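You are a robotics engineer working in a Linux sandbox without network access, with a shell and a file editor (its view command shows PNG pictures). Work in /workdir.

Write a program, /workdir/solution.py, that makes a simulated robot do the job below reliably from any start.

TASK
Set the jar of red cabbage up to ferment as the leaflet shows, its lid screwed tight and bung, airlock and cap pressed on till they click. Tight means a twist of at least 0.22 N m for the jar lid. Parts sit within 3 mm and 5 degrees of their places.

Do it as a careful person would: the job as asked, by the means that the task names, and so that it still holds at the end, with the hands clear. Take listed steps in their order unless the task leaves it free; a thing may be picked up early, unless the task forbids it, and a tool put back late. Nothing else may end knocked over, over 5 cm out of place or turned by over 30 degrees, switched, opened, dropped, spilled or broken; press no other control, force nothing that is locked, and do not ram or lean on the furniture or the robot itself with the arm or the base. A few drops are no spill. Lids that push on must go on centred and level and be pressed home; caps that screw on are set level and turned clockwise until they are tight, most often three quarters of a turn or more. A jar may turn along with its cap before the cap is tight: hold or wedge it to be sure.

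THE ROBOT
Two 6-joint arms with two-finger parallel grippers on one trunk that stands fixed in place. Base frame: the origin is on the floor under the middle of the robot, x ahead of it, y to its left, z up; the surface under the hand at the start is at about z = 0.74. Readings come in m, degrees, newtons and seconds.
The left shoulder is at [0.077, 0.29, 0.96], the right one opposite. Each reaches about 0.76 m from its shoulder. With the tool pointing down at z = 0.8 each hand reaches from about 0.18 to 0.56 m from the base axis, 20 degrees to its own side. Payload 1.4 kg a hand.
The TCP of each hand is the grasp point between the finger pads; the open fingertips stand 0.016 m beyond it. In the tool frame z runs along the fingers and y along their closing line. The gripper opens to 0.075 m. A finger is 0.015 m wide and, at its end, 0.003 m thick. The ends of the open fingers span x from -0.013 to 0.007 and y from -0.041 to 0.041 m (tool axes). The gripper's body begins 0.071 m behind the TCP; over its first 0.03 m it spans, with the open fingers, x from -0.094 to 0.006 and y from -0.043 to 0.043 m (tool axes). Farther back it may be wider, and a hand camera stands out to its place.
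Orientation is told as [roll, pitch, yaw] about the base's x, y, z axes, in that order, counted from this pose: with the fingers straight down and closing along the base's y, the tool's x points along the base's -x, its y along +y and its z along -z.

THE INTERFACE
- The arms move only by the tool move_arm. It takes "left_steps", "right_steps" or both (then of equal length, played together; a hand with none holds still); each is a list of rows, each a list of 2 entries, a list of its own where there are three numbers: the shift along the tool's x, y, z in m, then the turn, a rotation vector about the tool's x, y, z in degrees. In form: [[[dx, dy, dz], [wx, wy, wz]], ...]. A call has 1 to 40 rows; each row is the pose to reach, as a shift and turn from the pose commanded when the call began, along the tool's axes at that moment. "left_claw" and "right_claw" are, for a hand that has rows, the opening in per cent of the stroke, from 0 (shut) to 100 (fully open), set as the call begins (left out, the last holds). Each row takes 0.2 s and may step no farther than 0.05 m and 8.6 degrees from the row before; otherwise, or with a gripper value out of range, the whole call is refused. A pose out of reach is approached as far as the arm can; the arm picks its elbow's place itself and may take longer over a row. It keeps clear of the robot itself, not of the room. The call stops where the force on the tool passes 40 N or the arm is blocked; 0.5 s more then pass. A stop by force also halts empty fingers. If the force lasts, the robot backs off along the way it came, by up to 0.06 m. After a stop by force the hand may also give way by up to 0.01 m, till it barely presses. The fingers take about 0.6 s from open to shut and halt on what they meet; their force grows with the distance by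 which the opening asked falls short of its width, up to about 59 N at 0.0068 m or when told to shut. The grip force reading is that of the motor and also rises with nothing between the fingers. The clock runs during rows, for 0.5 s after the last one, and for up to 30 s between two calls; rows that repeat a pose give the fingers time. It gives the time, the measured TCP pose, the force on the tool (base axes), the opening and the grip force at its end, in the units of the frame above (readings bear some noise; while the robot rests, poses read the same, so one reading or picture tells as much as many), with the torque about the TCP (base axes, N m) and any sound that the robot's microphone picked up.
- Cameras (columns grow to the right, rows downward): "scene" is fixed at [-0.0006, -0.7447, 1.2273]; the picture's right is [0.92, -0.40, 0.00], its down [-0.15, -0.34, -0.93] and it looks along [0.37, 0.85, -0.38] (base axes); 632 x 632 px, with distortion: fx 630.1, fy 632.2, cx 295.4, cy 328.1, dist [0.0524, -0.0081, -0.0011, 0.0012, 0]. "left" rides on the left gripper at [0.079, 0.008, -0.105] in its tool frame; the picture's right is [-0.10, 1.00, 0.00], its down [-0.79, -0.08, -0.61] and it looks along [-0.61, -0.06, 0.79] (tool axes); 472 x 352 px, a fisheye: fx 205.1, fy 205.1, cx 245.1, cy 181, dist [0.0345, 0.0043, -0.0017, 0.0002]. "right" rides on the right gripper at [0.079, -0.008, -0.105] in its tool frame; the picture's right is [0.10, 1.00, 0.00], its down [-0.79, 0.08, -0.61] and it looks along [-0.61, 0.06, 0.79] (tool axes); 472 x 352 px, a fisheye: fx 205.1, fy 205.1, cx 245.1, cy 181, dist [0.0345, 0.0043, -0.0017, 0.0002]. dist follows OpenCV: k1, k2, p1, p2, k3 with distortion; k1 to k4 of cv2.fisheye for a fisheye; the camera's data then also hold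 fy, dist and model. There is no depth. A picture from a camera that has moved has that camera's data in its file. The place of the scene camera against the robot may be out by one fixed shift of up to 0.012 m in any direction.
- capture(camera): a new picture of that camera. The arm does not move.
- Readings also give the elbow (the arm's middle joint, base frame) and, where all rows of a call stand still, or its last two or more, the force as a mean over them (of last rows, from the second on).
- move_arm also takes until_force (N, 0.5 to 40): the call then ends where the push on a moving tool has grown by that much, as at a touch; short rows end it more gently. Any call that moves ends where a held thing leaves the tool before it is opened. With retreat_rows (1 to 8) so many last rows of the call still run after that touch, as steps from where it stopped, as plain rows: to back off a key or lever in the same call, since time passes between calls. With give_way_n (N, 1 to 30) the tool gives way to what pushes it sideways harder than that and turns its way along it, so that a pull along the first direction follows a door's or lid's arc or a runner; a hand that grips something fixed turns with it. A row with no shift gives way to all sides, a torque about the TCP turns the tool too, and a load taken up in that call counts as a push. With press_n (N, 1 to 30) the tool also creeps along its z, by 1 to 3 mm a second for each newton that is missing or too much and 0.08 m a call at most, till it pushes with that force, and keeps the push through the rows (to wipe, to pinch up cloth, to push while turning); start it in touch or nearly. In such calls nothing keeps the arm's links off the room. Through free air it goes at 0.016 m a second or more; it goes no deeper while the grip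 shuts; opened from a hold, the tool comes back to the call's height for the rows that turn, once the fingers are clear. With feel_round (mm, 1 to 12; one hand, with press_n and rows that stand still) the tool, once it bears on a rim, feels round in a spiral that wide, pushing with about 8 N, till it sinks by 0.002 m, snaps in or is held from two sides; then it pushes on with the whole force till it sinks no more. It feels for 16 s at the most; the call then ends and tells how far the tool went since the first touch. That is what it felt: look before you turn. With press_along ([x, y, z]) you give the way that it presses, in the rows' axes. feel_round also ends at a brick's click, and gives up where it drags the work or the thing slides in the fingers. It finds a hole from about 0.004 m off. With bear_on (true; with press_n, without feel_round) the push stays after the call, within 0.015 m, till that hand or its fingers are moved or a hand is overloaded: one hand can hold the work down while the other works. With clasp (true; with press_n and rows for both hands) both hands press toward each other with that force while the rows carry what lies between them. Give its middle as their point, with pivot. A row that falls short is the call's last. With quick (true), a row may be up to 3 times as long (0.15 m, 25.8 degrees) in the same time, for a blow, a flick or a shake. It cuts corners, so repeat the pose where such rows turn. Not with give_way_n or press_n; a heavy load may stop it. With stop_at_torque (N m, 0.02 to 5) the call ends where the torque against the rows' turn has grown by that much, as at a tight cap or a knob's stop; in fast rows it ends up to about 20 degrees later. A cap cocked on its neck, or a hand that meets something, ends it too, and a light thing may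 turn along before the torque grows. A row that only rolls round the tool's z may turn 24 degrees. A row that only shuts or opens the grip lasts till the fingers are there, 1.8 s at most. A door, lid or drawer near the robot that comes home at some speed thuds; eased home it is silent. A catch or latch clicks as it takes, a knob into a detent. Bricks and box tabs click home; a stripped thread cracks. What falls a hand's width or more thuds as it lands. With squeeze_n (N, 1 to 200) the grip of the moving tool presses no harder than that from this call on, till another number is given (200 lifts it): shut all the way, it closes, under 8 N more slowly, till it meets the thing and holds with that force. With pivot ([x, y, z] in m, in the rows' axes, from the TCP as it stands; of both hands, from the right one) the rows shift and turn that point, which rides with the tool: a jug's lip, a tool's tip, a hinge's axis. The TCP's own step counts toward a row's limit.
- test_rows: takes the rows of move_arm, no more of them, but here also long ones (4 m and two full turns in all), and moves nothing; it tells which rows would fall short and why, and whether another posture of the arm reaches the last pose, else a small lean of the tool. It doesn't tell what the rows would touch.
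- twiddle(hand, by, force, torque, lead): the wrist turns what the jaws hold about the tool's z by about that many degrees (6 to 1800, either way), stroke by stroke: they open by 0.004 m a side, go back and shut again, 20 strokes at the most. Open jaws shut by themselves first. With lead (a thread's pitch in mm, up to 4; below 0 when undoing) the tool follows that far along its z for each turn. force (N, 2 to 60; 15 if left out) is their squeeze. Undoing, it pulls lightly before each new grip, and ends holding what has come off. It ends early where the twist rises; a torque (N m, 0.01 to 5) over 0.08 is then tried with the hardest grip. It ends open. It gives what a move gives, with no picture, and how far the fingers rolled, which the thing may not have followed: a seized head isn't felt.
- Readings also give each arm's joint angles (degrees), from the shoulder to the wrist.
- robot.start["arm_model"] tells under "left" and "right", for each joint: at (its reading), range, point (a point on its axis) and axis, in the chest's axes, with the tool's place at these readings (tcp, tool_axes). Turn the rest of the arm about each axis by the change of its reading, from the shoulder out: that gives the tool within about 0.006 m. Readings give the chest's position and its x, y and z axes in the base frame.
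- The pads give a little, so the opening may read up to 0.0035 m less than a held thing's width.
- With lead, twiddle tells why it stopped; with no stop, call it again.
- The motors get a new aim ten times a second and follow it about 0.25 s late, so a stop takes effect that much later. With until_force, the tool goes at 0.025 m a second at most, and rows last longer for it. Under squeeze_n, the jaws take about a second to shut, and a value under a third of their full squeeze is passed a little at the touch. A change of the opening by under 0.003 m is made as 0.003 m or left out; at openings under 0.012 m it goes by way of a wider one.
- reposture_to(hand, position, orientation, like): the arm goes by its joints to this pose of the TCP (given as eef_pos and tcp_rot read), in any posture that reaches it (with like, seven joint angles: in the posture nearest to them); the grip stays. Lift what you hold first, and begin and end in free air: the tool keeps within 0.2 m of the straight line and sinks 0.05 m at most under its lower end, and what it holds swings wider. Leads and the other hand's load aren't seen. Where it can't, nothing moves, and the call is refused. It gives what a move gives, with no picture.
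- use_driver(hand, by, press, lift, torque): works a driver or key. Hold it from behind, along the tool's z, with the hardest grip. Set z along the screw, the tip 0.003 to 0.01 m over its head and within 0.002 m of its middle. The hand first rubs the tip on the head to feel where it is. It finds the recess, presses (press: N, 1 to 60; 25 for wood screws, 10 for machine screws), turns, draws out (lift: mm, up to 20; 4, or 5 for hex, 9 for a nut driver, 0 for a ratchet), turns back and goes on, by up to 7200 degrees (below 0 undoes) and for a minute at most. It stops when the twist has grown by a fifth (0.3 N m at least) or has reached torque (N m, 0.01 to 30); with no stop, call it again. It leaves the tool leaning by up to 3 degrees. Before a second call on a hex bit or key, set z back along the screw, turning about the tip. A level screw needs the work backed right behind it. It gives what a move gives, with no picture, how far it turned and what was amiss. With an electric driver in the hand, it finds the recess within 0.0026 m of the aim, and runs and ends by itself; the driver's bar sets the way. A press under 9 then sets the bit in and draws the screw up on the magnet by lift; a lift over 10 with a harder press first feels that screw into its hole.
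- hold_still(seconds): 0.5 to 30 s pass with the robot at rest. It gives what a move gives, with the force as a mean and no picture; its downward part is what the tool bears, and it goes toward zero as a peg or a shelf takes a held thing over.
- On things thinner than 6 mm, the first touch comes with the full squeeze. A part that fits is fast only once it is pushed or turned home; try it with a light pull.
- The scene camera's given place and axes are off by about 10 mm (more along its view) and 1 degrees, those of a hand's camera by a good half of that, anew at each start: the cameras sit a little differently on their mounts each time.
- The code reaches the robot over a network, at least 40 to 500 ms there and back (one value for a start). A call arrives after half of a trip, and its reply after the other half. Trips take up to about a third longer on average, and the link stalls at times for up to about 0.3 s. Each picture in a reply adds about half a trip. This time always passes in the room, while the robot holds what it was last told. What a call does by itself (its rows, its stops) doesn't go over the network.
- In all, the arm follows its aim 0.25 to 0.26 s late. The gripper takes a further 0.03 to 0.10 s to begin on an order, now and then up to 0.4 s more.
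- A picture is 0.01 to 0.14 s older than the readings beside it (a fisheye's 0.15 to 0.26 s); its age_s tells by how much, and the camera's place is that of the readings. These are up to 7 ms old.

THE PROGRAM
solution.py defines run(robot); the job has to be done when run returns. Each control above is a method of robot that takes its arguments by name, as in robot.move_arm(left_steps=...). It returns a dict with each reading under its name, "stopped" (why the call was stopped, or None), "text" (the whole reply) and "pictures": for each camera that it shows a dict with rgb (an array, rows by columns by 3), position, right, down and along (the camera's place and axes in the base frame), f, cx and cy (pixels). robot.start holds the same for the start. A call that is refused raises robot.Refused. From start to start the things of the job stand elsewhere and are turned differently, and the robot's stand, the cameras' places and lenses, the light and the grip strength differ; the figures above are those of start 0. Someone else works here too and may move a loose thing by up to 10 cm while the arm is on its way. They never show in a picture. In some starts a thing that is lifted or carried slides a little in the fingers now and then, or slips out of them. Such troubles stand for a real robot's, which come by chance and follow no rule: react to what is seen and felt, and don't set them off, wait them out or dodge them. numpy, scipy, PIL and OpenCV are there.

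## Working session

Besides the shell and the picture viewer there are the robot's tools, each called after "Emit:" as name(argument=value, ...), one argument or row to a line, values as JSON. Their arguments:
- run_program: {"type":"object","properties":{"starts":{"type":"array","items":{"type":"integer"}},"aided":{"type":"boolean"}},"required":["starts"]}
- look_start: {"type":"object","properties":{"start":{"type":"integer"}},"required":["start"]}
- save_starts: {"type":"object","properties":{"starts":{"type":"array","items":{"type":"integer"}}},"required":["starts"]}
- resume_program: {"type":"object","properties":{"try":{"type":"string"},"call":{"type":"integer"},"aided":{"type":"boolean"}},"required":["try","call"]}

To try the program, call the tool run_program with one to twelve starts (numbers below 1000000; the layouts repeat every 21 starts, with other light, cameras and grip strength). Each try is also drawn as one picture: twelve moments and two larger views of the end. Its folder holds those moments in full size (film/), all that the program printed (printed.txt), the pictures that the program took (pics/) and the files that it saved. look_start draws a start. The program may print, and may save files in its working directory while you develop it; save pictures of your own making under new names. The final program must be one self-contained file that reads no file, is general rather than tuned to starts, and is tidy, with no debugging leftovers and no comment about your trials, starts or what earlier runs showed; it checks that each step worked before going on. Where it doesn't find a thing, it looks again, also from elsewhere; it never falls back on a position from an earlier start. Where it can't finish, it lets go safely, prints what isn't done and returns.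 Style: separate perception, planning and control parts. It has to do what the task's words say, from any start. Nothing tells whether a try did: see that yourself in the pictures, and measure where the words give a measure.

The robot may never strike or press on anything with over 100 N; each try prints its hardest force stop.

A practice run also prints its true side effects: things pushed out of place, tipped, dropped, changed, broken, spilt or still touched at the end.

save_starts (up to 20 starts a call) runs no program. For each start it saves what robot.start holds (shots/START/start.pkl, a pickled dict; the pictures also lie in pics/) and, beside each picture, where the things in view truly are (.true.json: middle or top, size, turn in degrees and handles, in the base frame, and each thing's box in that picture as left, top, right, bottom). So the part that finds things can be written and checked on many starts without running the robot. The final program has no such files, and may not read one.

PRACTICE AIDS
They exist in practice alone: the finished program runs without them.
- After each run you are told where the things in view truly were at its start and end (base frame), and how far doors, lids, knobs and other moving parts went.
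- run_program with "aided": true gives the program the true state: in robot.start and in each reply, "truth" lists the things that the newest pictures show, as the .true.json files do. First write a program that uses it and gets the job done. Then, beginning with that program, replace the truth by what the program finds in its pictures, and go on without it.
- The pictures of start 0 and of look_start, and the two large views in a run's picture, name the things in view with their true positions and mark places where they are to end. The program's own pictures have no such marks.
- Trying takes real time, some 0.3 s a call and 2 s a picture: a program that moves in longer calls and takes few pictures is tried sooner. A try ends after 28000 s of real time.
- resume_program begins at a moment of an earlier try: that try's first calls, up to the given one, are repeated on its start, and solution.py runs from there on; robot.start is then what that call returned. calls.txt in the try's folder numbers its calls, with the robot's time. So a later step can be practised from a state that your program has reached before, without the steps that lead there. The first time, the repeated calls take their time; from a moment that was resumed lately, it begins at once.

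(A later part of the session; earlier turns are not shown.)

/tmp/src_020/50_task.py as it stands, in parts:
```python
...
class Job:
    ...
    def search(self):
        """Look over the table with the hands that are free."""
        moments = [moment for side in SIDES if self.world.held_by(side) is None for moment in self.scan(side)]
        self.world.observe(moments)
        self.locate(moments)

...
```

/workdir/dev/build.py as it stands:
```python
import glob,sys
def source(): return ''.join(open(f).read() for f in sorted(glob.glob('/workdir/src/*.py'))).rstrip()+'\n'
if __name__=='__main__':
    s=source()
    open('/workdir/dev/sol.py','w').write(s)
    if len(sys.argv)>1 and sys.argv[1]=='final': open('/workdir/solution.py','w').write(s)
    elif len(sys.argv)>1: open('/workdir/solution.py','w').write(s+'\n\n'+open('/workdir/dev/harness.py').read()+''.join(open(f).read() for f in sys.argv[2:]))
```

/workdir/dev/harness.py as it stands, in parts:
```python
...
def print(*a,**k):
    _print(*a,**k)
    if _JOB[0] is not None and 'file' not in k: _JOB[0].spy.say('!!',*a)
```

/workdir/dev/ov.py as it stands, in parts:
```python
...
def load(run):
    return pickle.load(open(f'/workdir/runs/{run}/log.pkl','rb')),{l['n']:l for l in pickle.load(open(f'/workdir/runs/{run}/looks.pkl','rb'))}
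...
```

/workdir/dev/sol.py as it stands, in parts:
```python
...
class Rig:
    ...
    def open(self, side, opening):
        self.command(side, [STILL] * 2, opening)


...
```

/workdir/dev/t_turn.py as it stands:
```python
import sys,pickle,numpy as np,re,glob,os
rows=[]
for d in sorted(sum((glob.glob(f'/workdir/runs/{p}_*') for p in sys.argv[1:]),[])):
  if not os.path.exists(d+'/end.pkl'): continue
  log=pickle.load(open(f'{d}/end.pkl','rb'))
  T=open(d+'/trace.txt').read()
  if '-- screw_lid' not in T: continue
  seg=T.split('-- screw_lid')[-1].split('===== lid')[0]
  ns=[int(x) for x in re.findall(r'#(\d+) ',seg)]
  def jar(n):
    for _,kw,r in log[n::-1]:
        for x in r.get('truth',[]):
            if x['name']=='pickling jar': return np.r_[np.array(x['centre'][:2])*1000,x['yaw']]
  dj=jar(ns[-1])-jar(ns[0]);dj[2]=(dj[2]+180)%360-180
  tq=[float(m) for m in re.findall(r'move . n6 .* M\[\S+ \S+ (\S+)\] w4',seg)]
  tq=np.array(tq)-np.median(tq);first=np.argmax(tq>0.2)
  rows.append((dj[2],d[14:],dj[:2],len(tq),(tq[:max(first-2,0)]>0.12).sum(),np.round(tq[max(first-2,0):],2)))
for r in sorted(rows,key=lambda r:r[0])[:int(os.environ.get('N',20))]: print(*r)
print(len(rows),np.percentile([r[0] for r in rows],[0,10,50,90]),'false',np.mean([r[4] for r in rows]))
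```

Emit:
run_program(
  starts=[2040,2062,2084,2106,2128,2150,2172,2194,2216,2238,2260,2282],
  aided=true,
)

```text
start 2040: the program ran to its end; ended at 1389 s after 796 calls; force stops 0; side effects: none; picture: runs/050_start2040/film.png
truly, at the start (base frame, m): pickling jar middle [0.618, 0.075, 0.815], turned -15.0 degrees; pressing grid middle [0.358, 0.093, 0.763], turned 58.0 degrees; pickle weight middle [0.444, 0.023, 0.748], turned 36.0 degrees; pickle weight middle [0.478, 0.196, 0.748], turned -151.0 degrees; airlock float middle [0.212, -0.263, 0.758], turned -147.0 degrees; jar lid middle [0.58, 0.297, 0.756], turned 28.0 degrees; rubber bung middle [0.5, -0.072, 0.755], turned -124.0 degrees; airlock middle [0.48, -0.275, 0.757], turned -25.0 degrees; airlock cap middle [0.342, -0.22, 0.748], turned -119.0 degrees; airlock stand middle [0.385, -0.145, 0.752], turned -135.0 degrees
truly, at the end (base frame, m): pickling jar middle [0.618, 0.075, 0.815], turned -14.0 degrees; pressing grid middle [0.619, 0.075, 0.863], turned 73.0 degrees; pickle weight middle [0.62, 0.075, 0.868], turned 50.0 degrees; pickle weight middle [0.62, 0.075, 0.852], turned -157.0 degrees; airlock float middle [0.618, 0.075, 0.956], turned -69.0 degrees; jar lid middle [0.618, 0.075, 0.895], turned 3.0 degrees; rubber bung middle [0.618, 0.075, 0.912], turned 76.0 degrees; airlock middle [0.618, 0.075, 0.945], turned -149.0 degrees; airlock cap middle [0.618, 0.075, 0.98], turned -125.0 degrees; cactus middle [0.355, -0.609, 0.82], turned 179.0 degrees; succulent middle [0.121, -0.842, 0.792], turned 95.0 degrees
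Fitting the bung: the bung isn't where it was.
Fitting the bung: the right arm was stopped: stopped in row 11 (right hand): the held thing left the tool; the commanded pose is now the measured one.
Fitting the float: the left arm was stopped: stopped in row 16 (left hand): the held thing left the tool; the commanded pose is now the measured one.

start 2062: the program ran to its end; ended at 965 s after 592 calls; force stops 0; side effects: none; picture: runs/050_start2062/film.png
truly, at the start (base frame, m): pickling jar middle [0.597, 0.005, 0.815], turned -107.0 degrees; pressing grid middle [0.647, 0.186, 0.763], turned 78.0 degrees; pickle weight middle [0.406, -0.041, 0.748], turned -121.0 degrees; pickle weight middle [0.53, 0.291, 0.748], turned -138.0 degrees; airlock float middle [0.49, -0.25, 0.758], turned -178.0 degrees; jar lid middle [0.396, 0.342, 0.756], turned -19.0 degrees; rubber bung middle [0.522, -0.127, 0.755], turned 59.0 degrees; airlock middle [0.584, -0.394, 0.757], turned -68.0 degrees; airlock cap middle [0.372, -0.315, 0.748], turned -153.0 degrees
truly, at the end (base frame, m): pickling jar middle [0.597, 0.005, 0.815], turned -107.0 degrees; pressing grid middle [0.597, 0.005, 0.863], turned 58.0 degrees; pickle weight middle [0.597, 0.006, 0.852], turned -132.0 degrees; pickle weight middle [0.596, 0.005, 0.868], turned -161.0 degrees; airlock float middle [0.596, 0.006, 0.956], turned -141.0 degrees; jar lid middle [0.597, 0.005, 0.895], turned -48.0 degrees; rubber bung middle [0.597, 0.005, 0.912], turned 70.0 degrees; airlock middle [0.597, 0.005, 0.945], turned -155.0 degrees; airlock cap middle [0.597, 0.005, 0.98], turned -92.0 degrees
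Fitting the weight 2: the weight 2 isn't where it was.

start 2084: the program ran to its end; ended at 871 s after 573 calls; force stops 0; side effects: none; picture: runs/050_start2084/film.png
truly, at the start (base frame, m): pickling jar middle [0.554, 0.067, 0.815], turned -150.0 degrees; pressing grid middle [0.43, 0.221, 0.763], turned -107.0 degrees; pickle weight middle [0.578, 0.206, 0.748], turned -27.0 degrees; pickle weight middle [0.395, 0.098, 0.748], turned -40.0 degrees; airlock float middle [0.456, -0.154, 0.758], turned -88.0 degrees; jar lid middle [0.526, 0.43, 0.756], turned -150.0 degrees; rubber bung middle [0.481, -0.315, 0.755], turned 139.0 degrees; airlock middle [0.629, -0.088, 0.757], turned -40.0 degrees; airlock cap middle [0.422, -0.018, 0.748], turned -106.0 degrees; airlock stand middle [0.575, -0.13, 0.752], turned -90.0 degrees
truly, at the end (base frame, m): pickling jar middle [0.552, 0.065, 0.815], turned -151.0 degrees; pressing grid middle [0.553, 0.066, 0.863], turned -123.0 degrees; pickle weight middle [0.553, 0.065, 0.868], turned -42.0 degrees; pickle weight middle [0.553, 0.066, 0.852], turned -37.0 degrees; airlock float middle [0.552, 0.064, 0.956], turned -73.0 degrees; jar lid middle [0.552, 0.065, 0.895], turned 163.0 degrees; rubber bung middle [0.552, 0.065, 0.912], turned 177.0 degrees; airlock middle [0.552, 0.065, 0.945], turned -179.0 degrees; airlock cap middle [0.552, 0.065, 0.98], turned -91.0 degrees

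start 2106: the program ran to its end; ended at 993 s after 623 calls; force stops 0; side effects: none; picture: runs/050_start2106/film.png
truly, at the start (base frame, m): pickling jar middle [0.518, -0.192, 0.815], turned -92.0 degrees; pressing grid middle [0.649, 0.401, 0.763], turned 160.0 degrees; pickle weight middle [0.45, 0.094, 0.748], turned -146.0 degrees; pickle weight middle [0.54, 0.199, 0.748], turned -46.0 degrees; airlock float middle [0.63, 0.004, 0.758], turned -166.0 degrees; jar lid middle [0.499, 0.345, 0.756], turned -67.0 degrees; rubber bung middle [0.421, -0.329, 0.755], turned 20.0 degrees; airlock middle [0.454, -0.044, 0.757], turned 110.0 degrees; airlock cap middle [0.53, -0.008, 0.748], turned 152.0 degrees; airlock stand middle [0.625, -0.18, 0.752], turned -90.0 degrees
truly, at the end (base frame, m): pickling jar middle [0.517, -0.194, 0.815], turned -94.0 degrees; pressing grid middle [0.516, -0.194, 0.863], turned 129.0 degrees; pickle weight middle [0.515, -0.194, 0.852], turned 177.0 degrees; pickle weight middle [0.516, -0.194, 0.868], turned -88.0 degrees; airlock float middle [0.517, -0.194, 0.956], turned 174.0 degrees; jar lid middle [0.517, -0.194, 0.895], turned -119.0 degrees; rubber bung middle [0.517, -0.194, 0.912], turned 25.0 degrees; airlock middle [0.517, -0.194, 0.945], turned -172.0 degrees; airlock cap middle [0.517, -0.194, 0.98], turned 132.0 degrees
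Fitting the bung: the bung isn't where it was.

start 2128: the program ran to its end; ended at 908 s after 578 calls; force stops 0; side effects: none; picture: runs/050_start2128/film.png
truly, at the start (base frame, m): pickling jar middle [0.569, 0.168, 0.815], turned 167.0 degrees; pressing grid middle [0.422, 0.224, 0.763], turned -47.0 degrees; pickle weight middle [0.518, 0.475, 0.748], turned 120.0 degrees; pickle weight middle [0.547, 0.368, 0.748], turned -157.0 degrees; airlock float middle [0.546, 0.009, 0.758], turned 175.0 degrees; jar lid middle [0.387, 0.069, 0.756], turned -12.0 degrees; rubber bung middle [0.336, -0.188, 0.755], turned 115.0 degrees; airlock middle [0.427, -0.212, 0.757], turned 23.0 degrees; airlock cap middle [0.416, -0.046, 0.748], turned 72.0 degrees; airlock stand middle [0.525, -0.18, 0.752], turned -90.0 degrees
truly, at the end (base frame, m): pickling jar middle [0.568, 0.168, 0.815], turned 167.0 degrees; pressing grid middle [0.568, 0.168, 0.863], turned -52.0 degrees; airlock float middle [0.569, 0.167, 0.956], turned -170.0 degrees; jar lid middle [0.568, 0.168, 0.895], turned 3.0 degrees; rubber bung middle [0.568, 0.168, 0.912], turned 160.0 degrees; airlock middle [0.568, 0.168, 0.945], turned -134.0 degrees; airlock cap middle [0.568, 0.168, 0.98], turned 103.0 degrees

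start 2150: the program ran to its end; ended at 944 s after 602 calls; force stops 0; side effects: none; picture: runs/050_start2150/film.png
truly, at the start (base frame, m): pickling jar middle [0.4, -0.207, 0.815], turned 106.0 degrees; pressing grid middle [0.565, 0.166, 0.763], turned 7.0 degrees; pickle weight middle [0.411, 0.196, 0.748], turned -34.0 degrees; pickle weight middle [0.588, 0.38, 0.748], turned 12.0 degrees; airlock float middle [0.321, 0.007, 0.758], turned -163.0 degrees; jar lid middle [0.417, 0.398, 0.756], turned 60.0 degrees; rubber bung middle [0.461, 0.118, 0.755], turned 127.0 degrees; airlock middle [0.389, -0.011, 0.757], turned -84.0 degrees; airlock cap middle [0.555, -0.268, 0.748], turned -93.0 degrees; airlock stand middle [0.525, -0.18, 0.752], turned -90.0 degrees
truly, at the end (base frame, m): pickling jar middle [0.4, -0.207, 0.815], turned 105.0 degrees; pressing grid middle [0.4, -0.208, 0.863], turned -11.0 degrees; pickle weight middle [0.401, -0.208, 0.852], turned -54.0 degrees; pickle weight middle [0.399, -0.207, 0.868], turned -83.0 degrees; airlock float middle [0.4, -0.207, 0.956], turned 160.0 degrees; jar lid middle [0.4, -0.207, 0.895], turned -6.0 degrees; rubber bung middle [0.4, -0.207, 0.912], turned 97.0 degrees; airlock middle [0.4, -0.207, 0.945], turned 127.0 degrees; airlock cap middle [0.4, -0.207, 0.98], turned -113.0 degrees
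Fitting the weight 1: the left arm was stopped: stopped in row 5 (left hand): the held thing left the tool; the commanded pose is now the measured one.

start 2172: the program ran to its end; ended at 1002 s after 556 calls; force stops 0; side effects: none; picture: runs/050_start2172/film.png
truly, at the start (base frame, m): pickling jar middle [0.569, 0.064, 0.815], turned 143.0 degrees; pressing grid middle [0.414, 0.333, 0.763], turned 146.0 degrees; pickle weight middle [0.591, 0.337, 0.748], turned 180.0 degrees; pickle weight middle [0.38, 0.166, 0.748], turned -98.0 degrees; airlock float middle [0.394, -0.093, 0.758], turned 2.0 degrees; jar lid middle [0.469, 0.47, 0.756], turned -2.0 degrees; rubber bung middle [0.341, -0.142, 0.755], turned 169.0 degrees; airlock middle [0.437, 0.015, 0.757], turned -108.0 degrees; airlock cap middle [0.326, -0.025, 0.748], turned 152.0 degrees; airlock stand middle [0.525, -0.08, 0.752], turned -90.0 degrees
truly, at the end (base frame, m): pickling jar middle [0.568, 0.064, 0.815], turned 144.0 degrees; pressing grid middle [0.568, 0.064, 0.863], turned 111.0 degrees; pickle weight middle [0.568, 0.064, 0.868], turned 142.0 degrees; pickle weight middle [0.568, 0.063, 0.852], turned -102.0 degrees; airlock float middle [0.566, 0.063, 0.956], turned 50.0 degrees; jar lid middle [0.568, 0.064, 0.895], turned -46.0 degrees; rubber bung middle [0.568, 0.064, 0.912], turned -164.0 degrees; airlock middle [0.568, 0.064, 0.945], turned 156.0 degrees; airlock cap middle [0.568, 0.064, 0.98], turned 176.0 degrees

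start 2194: the program ran to its end; ended at 1329 s after 722 calls; force stops 0; side effects: none; picture: runs/050_start2194/film.png
truly, at the start (base frame, m): pickling jar middle [0.535, -0.02, 0.815], turned -90.0 degrees; pressing grid middle [0.434, 0.218, 0.763], turned 111.0 degrees; pickle weight middle [0.392, -0.056, 0.748], turned 147.0 degrees; pickle weight middle [0.539, 0.138, 0.748], turned 32.0 degrees; airlock float middle [0.508, -0.119, 0.758], turned -62.0 degrees; jar lid middle [0.474, 0.363, 0.756], turned 16.0 degrees; rubber bung middle [0.496, -0.241, 0.755], turned -103.0 degrees; airlock middle [0.536, -0.345, 0.757], turned -98.0 degrees; airlock cap middle [0.567, -0.116, 0.748], turned 1.0 degrees; airlock stand middle [0.575, -0.23, 0.752], turned -90.0 degrees
truly, at the end (base frame, m): pickling jar middle [0.533, -0.019, 0.815], turned -91.0 degrees; pressing grid middle [0.532, -0.018, 0.863], turned 90.0 degrees; pickle weight middle [0.531, -0.018, 0.852], turned 143.0 degrees; airlock float middle [0.533, -0.019, 0.956], turned -73.0 degrees; jar lid middle [0.533, -0.019, 0.895], turned -30.0 degrees; rubber bung middle [0.533, -0.019, 0.912], turned -94.0 degrees; airlock middle [0.533, -0.019, 0.945], turned -152.0 degrees; airlock cap middle [0.533, -0.019, 0.98], turned -51.0 degrees
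Fitting the grid: the grid isn't where it was.
Fitting the weight 1: the right arm was stopped: stopped in row 4 (right hand): the held thing left the tool; the commanded pose is now the measured one.

start 2216: the program ran to its end; ended at 776 s after 561 calls; force stops 0; side effects: none; picture: runs/050_start2216/film.png
truly, at the start (base frame, m): pickling jar middle [0.542, 0.126, 0.815], turned -44.0 degrees; pressing grid middle [0.328, 0.347, 0.763], turned -96.0 degrees; pickle weight middle [0.574, 0.263, 0.748], turned -60.0 degrees; pickle weight middle [0.435, 0.335, 0.748], turned 144.0 degrees; airlock float middle [0.297, 0.112, 0.758], turned -29.0 degrees; jar lid middle [0.352, 0.573, 0.756], turned -162.0 degrees; rubber bung middle [0.454, 0.243, 0.755], turned -12.0 degrees; airlock middle [0.355, 0.016, 0.757], turned -63.0 degrees; airlock cap middle [0.488, -0.153, 0.748], turned -99.0 degrees; airlock stand middle [0.525, -0.03, 0.752], turned -90.0 degrees
truly, at the end (base frame, m): pickling jar middle [0.542, 0.126, 0.815], turned -44.0 degrees; pressing grid middle [0.541, 0.125, 0.863], turned -146.0 degrees; pickle weight middle [0.542, 0.125, 0.868], turned -66.0 degrees; pickle weight middle [0.542, 0.125, 0.852], turned 124.0 degrees; airlock float middle [0.543, 0.125, 0.956], turned 11.0 degrees; jar lid middle [0.542, 0.126, 0.895], turned 144.0 degrees; rubber bung middle [0.542, 0.126, 0.912], turned -34.0 degrees; airlock middle [0.542, 0.126, 0.945], turned 161.0 degrees; airlock cap middle [0.542, 0.126, 0.98], turned -76.0 degrees

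start 2238: the program ran to its end; ended at 842 s after 575 calls; force stops 0; side effects: none; picture: runs/050_start2238/film.png
truly, at the start (base frame, m): pickling jar middle [0.512, 0.078, 0.815], turned 105.0 degrees; pressing grid middle [0.434, 0.31, 0.763], turned 11.0 degrees; pickle weight middle [0.453, 0.2, 0.748], turned -101.0 degrees; pickle weight middle [0.624, 0.454, 0.748], turned 35.0 degrees; airlock float middle [0.457, -0.214, 0.758], turned -101.0 degrees; jar lid middle [0.48, 0.49, 0.756], turned 174.0 degrees; rubber bung middle [0.369, 0.072, 0.755], turned 146.0 degrees; airlock middle [0.645, -0.011, 0.757], turned 97.0 degrees; airlock cap middle [0.447, -0.079, 0.748], turned 27.0 degrees; airlock stand middle [0.575, -0.13, 0.752], turned -90.0 degrees
truly, at the end (base frame, m): pickling jar middle [0.512, 0.078, 0.815], turned 105.0 degrees; pressing grid middle [0.511, 0.078, 0.863], turned -15.0 degrees; pickle weight middle [0.511, 0.077, 0.852], turned -66.0 degrees; pickle weight middle [0.512, 0.078, 0.868], turned -9.0 degrees; airlock float middle [0.512, 0.078, 0.956], turned -72.0 degrees; jar lid middle [0.512, 0.078, 0.895], turned 120.0 degrees; rubber bung middle [0.512, 0.078, 0.912], turned 142.0 degrees; airlock middle [0.512, 0.078, 0.945], turned 174.0 degrees; airlock cap middle [0.512, 0.078, 0.98], turned 42.0 degrees

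start 2260: the program ran to its end; ended at 837 s after 542 calls; force stops 0; side effects: none; picture: runs/050_start2260/film.png
truly, at the start (base frame, m): pickling jar middle [0.38, 0.05, 0.815], turned 150.0 degrees; pressing grid middle [0.521, 0.168, 0.763], turned -156.0 degrees; pickle weight middle [0.785, 0.253, 0.748], turned 175.0 degrees; pickle weight middle [0.568, -0.007, 0.748], turned -146.0 degrees; airlock float middle [0.221, -0.223, 0.758], turned 164.0 degrees; jar lid middle [0.69, 0.066, 0.756], turned 172.0 degrees; rubber bung middle [0.342, -0.384, 0.755], turned -138.0 degrees; airlock middle [0.509, -0.184, 0.757], turned 152.0 degrees; airlock cap middle [0.472, -0.064, 0.748], turned 143.0 degrees; airlock stand middle [0.385, -0.216, 0.752], turned -135.0 degrees
truly, at the end (base frame, m): pickling jar middle [0.38, 0.051, 0.815], turned 149.0 degrees; pressing grid middle [0.38, 0.05, 0.863], turned -172.0 degrees; pickle weight middle [0.38, 0.051, 0.868], turned 132.0 degrees; pickle weight middle [0.38, 0.05, 0.852], turned -132.0 degrees; airlock float middle [0.379, 0.052, 0.956], turned -111.0 degrees; jar lid middle [0.38, 0.051, 0.895], turned 151.0 degrees; rubber bung middle [0.38, 0.051, 0.912], turned -66.0 degrees; airlock middle [0.38, 0.051, 0.945], turned 76.0 degrees; airlock cap middle [0.38, 0.051, 0.98], turned 157.0 degrees; cactus middle [0.355, -0.679, 0.82], turned 179.0 degrees; airlock stand middle [0.385, -0.216, 0.752], turned -135.0 degrees
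Fitting the float: the float isn't where it was.

start 2282: the program ran to its end; ended at 863 s after 529 calls; force stops 0; side effects: none; picture: runs/050_start2282/film.png
truly, at the start (base frame, m): pickling jar middle [0.607, 0.202, 0.815], turned 5.0 degrees; pressing grid middle [0.463, 0.098, 0.763], turned 3.0 degrees; pickle weight middle [0.595, -0.014, 0.748], turned 95.0 degrees; pickle weight middle [0.615, 0.368, 0.748], turned -180.0 degrees; airlock float middle [0.515, 0.023, 0.758], turned 31.0 degrees; jar lid middle [0.429, 0.412, 0.756], turned 150.0 degrees; rubber bung middle [0.472, 0.233, 0.755], turned 108.0 degrees; airlock middle [0.376, -0.026, 0.757], turned 67.0 degrees; airlock cap middle [0.376, -0.178, 0.748], turned -6.0 degrees; airlock stand middle [0.575, -0.13, 0.752], turned -90.0 degrees
truly, at the end (base frame, m): pickling jar middle [0.606, 0.202, 0.815], turned 6.0 degrees; pressing grid middle [0.605, 0.201, 0.863], turned 23.0 degrees; pickle weight middle [0.605, 0.201, 0.852], turned 125.0 degrees; pickle weight middle [0.605, 0.2, 0.868], turned 151.0 degrees; airlock float middle [0.604, 0.203, 0.956], turned 51.0 degrees; jar lid middle [0.606, 0.202, 0.895], turned 120.0 degrees; rubber bung middle [0.606, 0.202, 0.912], turned 108.0 degrees; airlock middle [0.606, 0.202, 0.945], turned -136.0 degrees; airlock cap middle [0.606, 0.202, 0.98], turned 44.0 degrees
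```

```bash
cd /workdir && python3 dev/offw.py 050 | cut -c1-14,92-200; python3 dev/offs.py 050 | cut -c1-14,100-140; python3 dev/t_turn.py 050 | cut -c1-200; grep "^--\|^!!\|^===== [a-z 12]*$" runs/050_start2040/trace.txt | cut -c1-100 | tr '\n' ';'
```

```text
050_start2040  0 128] g [  1  -1] w1 [  2  -1] w2 [  0   0] | end [  1   0] [  2   0] [  2   0] 2.0
050_start2062  0 137] g [  0   0] w1 [  1   1] w2 [ -1   0] | end [  0   0] [  0   1] [ -1   0] 1.0
050_start2084  1 130] g [  1   0] w1 [  1   1] w2 [  1   1] | end [  1   1] [  1   1] [  1   0] 1.4
050_start2106  0 143] g [ -1   0] w1 [ -3   0] w2 [ -1   0] | end [ -1   0] [ -2   0] [ -1   0] 2.0
050_start2128  0 133] g [  0   0] w1 [  0   0] w2 [  0   0] | end [  0   0] [  0   0] [  0  -1] 1.0
050_start2150  0 140] g [  0   0] w1 [  1   0] w2 [ -1   0] | end [  0  -1] [  1  -1] [ -1   0] 1.4
050_start2172  0 132] g [  0   0] w1 [ -1   0] w2 [ -1   0] | end [  0   0] [  0  -1] [  0   0] 1.0
050_start2194  1 135] g [  0   1] w1 [  0   0] w2 [ -1   1] | end [ -1   1] [ -2   1] [ -2   1] 2.2
050_start2216 -1 133] g [ -1  -1] w1 [  0   0] w2 [  0  -1] | end [ -1  -1] [  0  -1] [  0  -1] 1.4
050_start2238  0 136] g [ -1   0] w1 [ -1  -1] w2 [  0   0] | end [ -1   0] [ -1  -1] [  0   0] 1.4
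050_start2260  1 134] g [  0   0] w1 [  0  -1] w2 [  1   1] | end [  0  -1] [  0  -1] [  0   0] 1.0
050_start2282 -1 135] g [ -1   0] w1 [ -1   1] w2 [ -1   0] | end [ -1  -1] [ -1  -1] [ -1  -2] 2.2
12 g 0.82 w1he2 1.29
050_start2040  [ 1.1  0.2] | end [ 0.  0.]   r 0.0
050_start2062  [-0.2  0.7] | end [-1.  1.]   r 1.4
050_start2084  -0.3] | end [ 0. -1.]   r 1.0
050_start2106  [ 0.8  0.2] | end [ 0.  0.]   r 0.0
050_start2128  [ 1.6 -0.2] | end [ 1. -1.]   r 1.4
050_start2150  [ 0.4  0.4] | end [ 0.  0.]   r 0.0
050_start2172  0.] | end [-2. -1.]   r 2.2
050_start2194  [ 1.2  0.7] | end [ 0.  0.]   r 0.0
050_start2216 1.4 -0.4] | end [ 1. -1.]   r 1.4
050_start2238 1.4  0.1] | end [ 0.  0.]   r 0.0
050_start2260  [ 0.1  1.2] | end [-1.  1.]   r 1.4
050_start2282  [-0.9  1.1] | end [-2.  1.]   r 2.2
n 12 held 0.70392117916 fall 1.0408329997330663 check e
-1.0 050_start2062 [0. 0.] 52 0 [ 0.02  0.01  0.24  0.32  0.33  0.22  0.47 -0.16]
-1.0 050_start2084 [0. 0.] 54 0 [0.06 0.2  0.27 0.33 0.3  0.6 ]
-1.0 050_start2106 [ 0. -1.] 54 0 [-0.06  0.16  0.22  0.32  0.29  0.32  0.29  0.26  0.38]
-1.0 050_start2128 [0. 0.] 55 0 [-0.01  0.11  0.29  0.31  0.29  0.5 ]
-1.0 050_start2194 [ 0. -1.] 51 0 [0.09 0.17 0.3  0.34 0.51]
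-1.0 050_start2260 [0. 1.] 57 0 [0.02 0.04 0.27 0.24 0.31 0.31 0.35 0.3  0.46]
0.0 050_start2040 [0. 1.] 56 0 [ 0.02  0.16  0.24  0.29  0.25  0.29  0.44 -0.19]
0.0 050_start2150 [0. 0.] 59 0 [ 0.   -0.02  0.21  0.22  0.3   0.3   0.29  0.3   0.32  0.34  0.39]
0.0 050_start2172 [0. 0.] 54 0 [0.02 0.07 0.21 0.24 0.26 0.31 0.5 ]
0.0 050_start2216 [0. 0.] 56 0 [0.   0.16 0.23 0.26 0.26 0.3  0.38]
0.0 050_start2238 [0. 0.] 57 2 [0.2  0.19 0.3  0.29 0.37]
1.0 050_start2282 [-1.  0.] 59 0 [0.07 0.19 0.33 0.29 0.28 0.25 0.3  0.56]
12 [-1.  -1.  -0.5  0. ] false 0.16666666666666666
-- scan;===== grid;-- grasp grid left;-- bring grid;-- enter grid;===== weight 1;-- grasp weight 1 left;-- bring weight 1;-- enter weight 1;===== weight 2;-- grasp weight 2 left;-- bring weight 2;-- enter weight 2;===== lid;-- grasp lid left;-- bring lid;-- enter lid;-- screw_lid;===== bung;-- grasp bung left;!! Fitting the bung: the bung isn't where it was.;-- recover;-- scan;-- grasp bung right;-- put_down bung;!! Fitting the bung: the right arm was stopped: stopped in row 11 (right hand): the held thing left ;-- recover;-- scan;-- grasp bung right;-- bring bung;-- enter bung;-- press_home bung;-- press_again bung;-- grasp bung left;-- press_home bung;===== airlock;-- grasp airlock right;-- bring airlock;-- has_moved jar;-- enter airlock;-- press_home airlock;-- press_again airlock;-- grasp airlock left;-- press_home airlock;===== float;-- grasp float left;-- bring float;!! Fitting the float: the left arm was stopped: stopped in row 16 (left hand): the held thing left t;-- recover;-- scan;-- grasp float right;-- put_down float;-- grasp float left;-- bring float;-- enter float;===== cap;-- grasp cap left;-- bring cap;-- enter cap;-- press_home cap;
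```

```bash
cd /workdir && cat > dev/t_unload.py <<'E'
import sys,pickle,numpy as np,re,glob,os
for d in sorted(sum((glob.glob(f'/workdir/runs/{p}_*') for p in sys.argv[1:]),[])):
  if not os.path.exists(d+'/end.pkl'): continue
  log=pickle.load(open(f'{d}/end.pkl','rb'))
  T=open(d+'/trace.txt').read()
  if '-- screw_lid' not in T: continue
  seg=T.split('-- screw_lid')[-1].split('===== lid')[0]
  M=re.findall(r'#(\d+) t\d+ move (.) n(\d+) .* M\[\S+ \S+ (\S+)\] w(\S+)',seg)
  held=[m for m in M if 40<float(m[4])<47]
  def rel(n):
    y={x['name']:x['yaw'] for x in log[n][2].get('truth',[])}
    return (y['jar lid']-y['pickling jar'])%360 if 'jar lid' in y and 'pickling jar' in y else None
  n=int(held[-1][0])
  print(d[14:],' '.join(f"{m[3]}/{rel(int(m[0]))}" for m in held[-9:]),'| after',rel(n+1),rel(n+4))
E
python3 dev/t_unload.py 049 050 | sed 's/\.0 / /g' | cut -c1-200
```

```text
049_start1776 0.06/64 0.04/49 0.12/35 0.25/21 0.34/18 0.37/16 0.36/14 0.48/14 0.02/14 | after 14 14.0
049_start1798 0.06/29 0.3/16 0.29/13 0.38/10 0.36/9 0.37/7 0.39/5 0.44/3 0.04/3 | after 3 3.0
049_start1820 0.13/140 0.28/126 0.32/123 0.32/121 0.23/120 -0.05/120 0.32/114 0.52/114 -0.01/115 | after 115 115.0
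049_start1842 -0.02/33 0.17/19 0.12/16 0.33/5 0.12/6 -0.03/5 0.32/0 0.52/357 0.03/358 | after 358 358.0
049_start1864 0.28/331 0.26/328 0.32/326 0.37/323 0.36/321 0.37/319 0.37/318 0.58/318 -0.14/318 | after 318 318.0
049_start1886 0.17/301 0.32/298 0.32/296 0.35/293 0.39/291 0.38/289 0.39/288 0.56/287 0.15/287 | after 287 287.0
049_start1908 0.15/334 0.28/323 0.19/323 -0.04/323 0.29/317 0.16/317 0.35/317 0.64/317 0.11/317 | after 317 317.0
049_start1930 0.06/77 0.08/62 0.19/47 0.33/45 0.35/43 0.34/39 0.26/37 0.43/33 -0.11/34 | after 34 34.0
049_start1952 0.31/266 0.26/266 0.13/266 0.42/265 0.07/265 -0.01/265 0.38/266 0.52/266 0.03/265 | after 265 265.0
049_start1974 0.01/123 0.03/108 0.11/93 0.26/82 0.21/82 0.03/82 0.31/71 0.69/70 -0.02/71 | after 71 71.0
049_start1996 0.23/129 0.24/126 0.29/123 0.35/121 0.37/119 0.36/117 0.39/115 0.53/114 0.17/114 | after 114 114.0
049_start2018 0.28/180 0.26/178 0.35/175 0.38/174 0.36/173 -0.03/173 0.39/169 0.55/169 -0.11/169 | after 169 169.0
050_start2040 0.08/47 0.22/33 0.24/30 0.3/28 0.35/25 0.31/22 0.35/19 0.5/17 -0.13/17 | after 17 17.0
050_start2062 0.08/101 0.07/86 0.3/71 0.34/69 0.38/66 0.39/64 0.28/62 0.53/59 -0.1/60 | after 60 60.0
050_start2084 0.08/336 -0.03/336 0.25/324 0.28/321 0.32/319 0.38/315 0.35/314 0.65/314 -0.01/314 | after 314 314.0
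050_start2106 0.36/343 0.33/341 0.37/338 0.33/337 0.31/335 0.19/335 0.03/336 0.42/335 -0.02/334 | after 334 334.0
050_start2128 0.08/245 0.03/230 0.15/216 0.33/203 0.35/201 0.35/199 0.33/197 0.54/196 0.1/196 | after 196 196.0
050_start2150 0.28/261 0.36/259 0.36/257 0.35/255 0.36/253 0.38/252 0.4/250 0.45/249 -0.01/249 | after 249 249.0
050_start2172 0.17/193 -0.13/194 0.27/181 0.28/179 0.3/176 0.32/174 0.37/171 0.56/171 0.16/171 | after 171 171.0
050_start2194 0.14/81 0.22/67 0.31/68 0.08/68 0.25/66 0.35/63 0.39/61 0.56/61 -0.01/61 | after 61 61.0
050_start2216 0.05/218 0.21/204 0.29/201 0.28/199 0.31/196 0.31/193 0.35/190 0.43/188 -0.05/188 | after 188 188.0
050_start2238 0.09/44 0.22/30 0.2/28 0.25/25 0.24/22 0.35/20 0.34/18 0.42/15 -0.04/15 | after 15 15.0
050_start2260 0.09/27 0.32/13 0.29/10 0.36/9 0.36/7 0.4/5 0.35/3 0.51/2 0.03/2 | after 2 2.0
050_start2282 0.25/120 -0.07/120 0.34/120 0.34/118 0.33/115 0.3/115 0.35/115 0.61/115 0.0/115 | after 115 115.0
```

```bash
cd /workdir && cp -r src /tmp/src_050 && cat src/00_head.py src/10_geometry.py
```

```text
"""Set a jar of red cabbage up to ferment, as its leaflet shows.

Order: pressing grid, two weights, lid (screwed tight), bung, airlock, float, cap.

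The file has five parts: geometry, perception, planning, control and the task.
Lengths are in metres and angles in radians unless a name says otherwise.
"""
from collections import Counter, namedtuple
from contextlib import suppress
from functools import partial
from itertools import product

import cv2
import numpy as np
from scipy.sparse.csgraph import dijkstra
from scipy.spatial import ConvexHull
from scipy.spatial.transform import Rotation

# =============================================================================
# Geometry: poses, the arms and the things of the job
# =============================================================================

MM = 0.001
DEG = np.pi / 180
UP = np.array([0.0, 0.0, 1.0])
TABLE_Z = 0.74

SIDES = ("left", "right")
MIRROR = {"left": 1, "right": -1}
ARM_BASE = {"left": np.array([0.06, 0.3, 0.96]), "right": np.array([0.06, -0.3, 0.96])}
JOINT_LOW = np.array([-148, -88, 2, -88, -88, -118]) * DEG
JOINT_HIGH = np.array([148, 118, 175, 88, 88, 118]) * DEG
STRAIGHT_ELBOW = 26 * DEG
SHOULDER_OFFSET = 0.02
UPPER_ARM = 0.264
FOREARM = np.array([0.245, 0.0, 0.06])
WRIST_DROP = 0.074
WRIST_TO_TCP = np.array([-0.044, 0.0, -0.1664])
LINK_WEIGHTS = 9.8 * np.array([1.4, 1.0, 0.45, 1.1])
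FINGERS_DOWN = np.diag([-1.0, 1.0, -1.0])
STROKE = 0.075
PARKED = {side: np.array([50 * MIRROR[side], -5, 90, 80, 0, 0]) * DEG for side in SIDES}

# Each round thing as it shows in a picture: a stack of cylinders (radius, bottom, top) over its origin.
SHAPES = {
    "jar": [(0.0565, 0.002, 0.011)],
    "cabbage": [(0.052, 0.011, 0.100)],
    "grid": [(0.040, 0.004, 0.0045), (0.0055, 0.0045, 0.043), (0.003, 0.043, 0.046)],
    "weight": [(0.0265, 0.0005, 0.016)],
    "lid": [(0.0518, 0.0, 0.0142), (0.023, 0.0142, 0.033)],
    "bung": [(0.009, 0.0, 0.014), (0.014, 0.014, 0.030)],
    "airlock": [(0.004, 0.0, 0.025), (0.017, 0.025, 0.0805)],
    "float": [(0.011, 0.0, 0.036)],
    "sunk float": [(0.011, 0.0, 0.036)],
    "cap": [(0.0207, 0.0, 0.016)],
    "stand": [(0.037, 0.0, 0.024)],
}


def axis_rotation(axis, angle):
    """Rotation about a coordinate axis. Like most helpers here it also takes arrays of its values."""
    i, j = (axis + 1) % 3, (axis + 2) % 3
    R = np.zeros(np.shape(angle) + (3, 3))
    R[..., axis, axis] = 1
    R[..., i, i] = R[..., j, j] = np.cos(angle)
    R[..., j, i], R[..., i, j] = np.sin(angle), -np.sin(angle)
    return R


rot_x, rot_y, rot_z = (partial(axis_rotation, axis) for axis in range(3))


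def rot(vector):
    return cv2.Rodrigues(np.asarray(vector, float))[0]


def rot_vector(R):
    return Rotation.from_matrix(R).as_rotvec()


def skew(v):
    return np.array([[0, -v[2], v[1]], [v[2], 0, -v[0]], [-v[1], v[0], 0]])


def length(v):
    return np.linalg.norm(v, axis=-1)


def unit(v):
    return v / (length(v)[..., None] + 1e-12)


def heading_of(v):
    return np.arctan2(v[..., 1], v[..., 0])


def angle_between(a, b):
    return np.arccos(np.clip((unit(a) * unit(b)).sum(-1), -1, 1))


def swing(a, b):
    """The smallest rotation that takes direction a to direction b."""
    return rot(unit(np.cross(a, b)) * angle_between(a, b))


def pose(R=np.eye(3), p=(0, 0, 0)):
    T = np.zeros(np.broadcast_shapes(np.shape(R)[:-2], np.shape(p)[:-1]) + (4, 4))
    T[..., :3, :3], T[..., :3, 3], T[..., 3, 3] = R, p, 1
    return T


def inverse(T):
    return pose(T[:3, :3].T, -T[:3, :3].T @ T[:3, 3])


def carry(T, points):
    return np.asarray(points) @ T[:3, :3].T + T[:3, 3]


def nudged(T, twist):
    """T shifted by twist[:3] and turned about its own origin by twist[3:], in its parent's axes."""
    return pose(rot(twist[3:]) @ T[..., :3, :3], T[..., :3, 3] + twist[:3])


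def shifted(T, shift):
    return pose(T[..., :3, :3], T[..., :3, 3] + shift)


def twist_between(A, B):
    return np.r_[B[:3, 3] - A[:3, 3], rot_vector(B[:3, :3] @ A[:3, :3].T)]


def hand_rotation(heading, tilt):
    """Fingers that close horizontally and point down, leaning by tilt towards the heading."""
    return rot_z(heading) @ rot_y(-tilt) @ FINGERS_DOWN


def outward(side, T):
    """The level direction from an arm's base to a pose."""
    return unit((T[:3, 3] - ARM_BASE[side]) * [1, 1, 0])


def other_side(side):
    return SIDES[side == "left"]


def arm_chain(side, q):
    """Tool pose, and a point on and the direction of each joint's axis."""
    R0 = rot_z(q[..., 0])
    R1 = R0 @ rot_y(q[..., 1])
    R2 = R1 @ rot_y(q[..., 2] - np.pi / 2)
    R3 = R2 @ rot_y(q[..., 3] - np.pi / 2)
    R4 = R3 @ rot_x(q[..., 4])
    R5 = R4 @ rot_z(q[..., 5])
    base = ARM_BASE[side] + np.zeros_like(R0[..., 0])
    shoulder = base + SHOULDER_OFFSET * R0[..., 0]
    elbow = shoulder + UPPER_ARM * R1[..., 2]
    wrist = elbow + R2 @ FOREARM
    hand = wrist - WRIST_DROP * R3[..., 2]
    points = np.stack([base, shoulder, elbow, wrist, hand, hand], -2)
    axes = np.stack([R0[..., 2], R0[..., 1], R0[..., 1], R0[..., 1], R3[..., 0], R4[..., 2]], -2)
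    return pose(R5 @ FINGERS_DOWN, hand + R5 @ WRIST_TO_TCP), points, axes


def jacobian(side, q):
    """How the tool is shifted and turned by each joint."""
    tool, points, axes = arm_chain(side, q)
    return np.c_[np.cross(axes, tool[:3, 3] - points), axes].T


def load_torques(side, q, point, force):
    """Joint torques with which a point of the tool exerts a force."""
    return jacobian(side, q).T @ np.r_[force, np.cross(forward(side, q)[:3, :3] @ point, force)]


def forward(side, q):
    return arm_chain(side, q)[0]


def solve_joints(side, T):
    """Joint angles for a tool pose, whatever their limits; for one too far off, the elbow is straight."""
    R = T[..., :3, :3] @ FINGERS_DOWN
    hand = T[..., :3, 3] - R @ WRIST_TO_TCP - ARM_BASE[side]
    heading = heading_of(hand)
    M = rot_z(-heading) @ R
    pitch = np.arctan2(M[..., 0, 2], M[..., 2, 2])
    x = length(hand[..., :2]) - SHOULDER_OFFSET + WRIST_DROP * np.sin(pitch)
    z = hand[..., 2] + WRIST_DROP * np.cos(pitch)
    forearm = length(FOREARM)
    cosine = np.clip((x * x + z * z - UPPER_ARM ** 2 - forearm ** 2) / (2 * UPPER_ARM * forearm), -1, 1)
    bend = np.arccos(cosine)
    shoulder = np.arctan2(x, z) - np.arctan2(forearm * np.sin(bend), UPPER_ARM + forearm * cosine)
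    elbow = bend + np.arctan2(FOREARM[2], FOREARM[0])
    return np.stack([heading, shoulder, elbow, pitch + np.pi - shoulder - elbow,
                     np.arcsin(np.clip(-M[..., 1, 2], -1, 1)), np.arctan2(M[..., 1, 0], M[..., 1, 1])], -1)


def joint_room(q):
    """How far the joints are from their nearest limit; a nearly straight elbow counts as a limit."""
    return np.minimum(np.minimum(q - JOINT_LOW, JOINT_HIGH - q).min(-1), (q[..., 2] - STRAIGHT_ELBOW) / 2)


def gravity_torques(side, q):
    """Rough torque of the arm's own weight about each joint (N m)."""
    tool, points, axes = arm_chain(side, q)
    centres = np.concatenate([(points[..., 1:4, :] + points[..., 2:5, :]) / 2,
                              points[..., 4:5, :] + 0.055 * tool[..., None, :3, 2]], -2)
    torques = np.zeros(np.shape(q))
    for j in range(1, 5):
        arm = LINK_WEIGHTS[j - 1:] @ (centres[..., j - 1:, :] - points[..., j:j + 1, :])
        torques[..., j] = arm[..., 0] * axes[..., j, 1] - arm[..., 1] * axes[..., j, 0]
    return torques


def height_of(kind):
    return SHAPES[kind][-1][2]


def radius_of(kind):
    return max(radius for radius, _, _ in SHAPES[kind])


def middle_of(kind, T):
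    return T[:3, 3] + T[:3, 2] * height_of(kind) / 2


def is_upright(T):
    return T[2, 2] > 0.8


def is_lying(T):
    return abs(T[2, 2]) < 0.8


def standing(xy, z=TABLE_Z):
    return pose(p=(xy[0], xy[1], z))


def lying(kind, xy, yaw, lean=0.0):
    """A thing on its side on the table, its middle over xy, its top end towards yaw and raised by lean."""
    R = rot_z(yaw) @ rot_y(np.pi / 2 - lean)
    height = max(radius * np.cos(lean) - z * np.sin(lean) for radius, *ends in SHAPES[kind] for z in ends)
    return pose(R, np.r_[xy[:2] - R[:2, 2] * height_of(kind) / 2, TABLE_Z + height])
```

```bash
cd /workdir && python3 dev/build.py final && python3 dev/unused.py; grep -n "#" solution.py | grep -v "=====" | sed -n '1,400p' | cut -c1-150 | grep -i "start\|trial\|run \|seen\|earlier\|found\|test\|todo\|debug\|was \|showed"; grep -n "print(\|open(\|import " solution.py; awk 'length>120' solution.py | wc -l
```

```text
unused ['_', 'run']
2303 lines
8:from collections import Counter, namedtuple
9:from contextlib import suppress
10:from functools import partial
11:from itertools import product
13:import cv2
14:import numpy as np
15:from scipy.sparse.csgraph import dijkstra
16:from scipy.spatial import ConvexHull
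17:from scipy.spatial.transform import Rotation
990:def footprint(kind):
996:    gaps = [length(places - middle_of(thing.kind, thing.pose)[:2]) - footprint(thing.kind)
998:    return np.min(gaps, 0) - footprint(blob_kind(name))
1705:    def open(self, side, opening):
1953:        rig.open(side, opening)
1987:        self.rig.open(side, GRIPS[thing.kind].width + 2 * RELEASE_PLAY)
2172:        rig.open(side, KNOB_OPENING)
2266:                    rig.open(side, min(rig.width(side) + 0.016, STROKE))
2276:                print(f"Fitting the {name}: {trouble}.")
2301:        print(f"Giving up ({trouble}). Not fitted: {', '.join(left)}.")
0
```

```bash
cd /workdir && cat > dev/t_slips.py <<'E'
import sys,re,glob,os,pickle,numpy as np
n=0;rows=[]
for d in sorted(sum((glob.glob(f'/workdir/runs/{p}_*') for p in sys.argv[1:]),[])):
    if not os.path.exists(d+'/trace.txt'): continue
    L=open(d+'/trace.txt').read().split('\n');n+=1;phase=''
    for i,l in enumerate(L):
        if l.startswith('-- ') and 'recover' not in l: phase=l[3:]
        if l.startswith('!!') and 'left the tool' in l:
            m=[x for x in L[:i] if x.startswith('#') and 'move' in x][-1]
            p=re.search(r'p\[(.*?)\]',m)[1].split()
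            rows.append((phase.split()[0],l.split(':')[0][15:],round(float(p[2])-740),d[14:],'GAVE' if any('GAVE' in x for x in L) else ''))
for r in sorted(rows): print(*r,end=' ; ')
print('\n',n,len(rows))
E
python3 dev/t_slips.py 028 034 035 036 038 041 042 044 045 046 049 050
```

```text
bring bung 126 049_start1996  ; bring cap 188 036_start84 GAVE ; bring float 306 050_start2040  ; bring float 317 036_start87  ; bring lid 88 045_start1490  ; bring lid 127 049_start1864  ; bring weight 1 100 044_start984  ; bring weight 1 120 044_start984  ; bring weight 1 125 044_start984  ; bring weight 1 131 050_start2194  ; bring weight 1 154 049_start1864  ; bring weight 1 160 044_start1116  ; grasp airlock 72 046_start1732  ; grasp airlock 75 041_start673  ; grasp airlock 75 044_start1160  ; grasp airlock 77 046_start1534  ; grasp airlock 80 044_start1006  ; grasp lid 78 046_start1556  ; grasp lid 83 049_start1864  ; grasp weight 1 52 046_start1732  ; grasp weight 1 53 044_start984  ; grasp weight 1 55 028_start11  ; grasp weight 1 57 028_start0  ; grasp weight 1 58 035_start67  ; grasp weight 1 59 050_start2150  ; grasp weight 2 57 028_start0  ; has_moved bung 31 028_start9 GAVE ; put_down bung 50 050_start2040  ; 
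 114 28
```

```bash
cd /workdir && wc -l solution.py && md5sum solution.py && python3 -m py_compile solution.py && echo ok && grep -n "open(\|pickle\|truth\|np.load\|imwrite" solution.py | head; ls
```

```text
2302 solution.py
069e15c513380692ff3e5ab7135ac9c4  solution.py
ok
1705:    def open(self, side, opening):
1953:        rig.open(side, opening)
1987:        self.rig.open(side, GRIPS[thing.kind].width + 2 * RELEASE_PLAY)
2172:        rig.open(side, KNOB_OPENING)
2266:                    rig.open(side, min(rig.width(side) + 0.016, STROKE))
__pycache__
dev
pics
runs
shots
solution.py
src
start0
```

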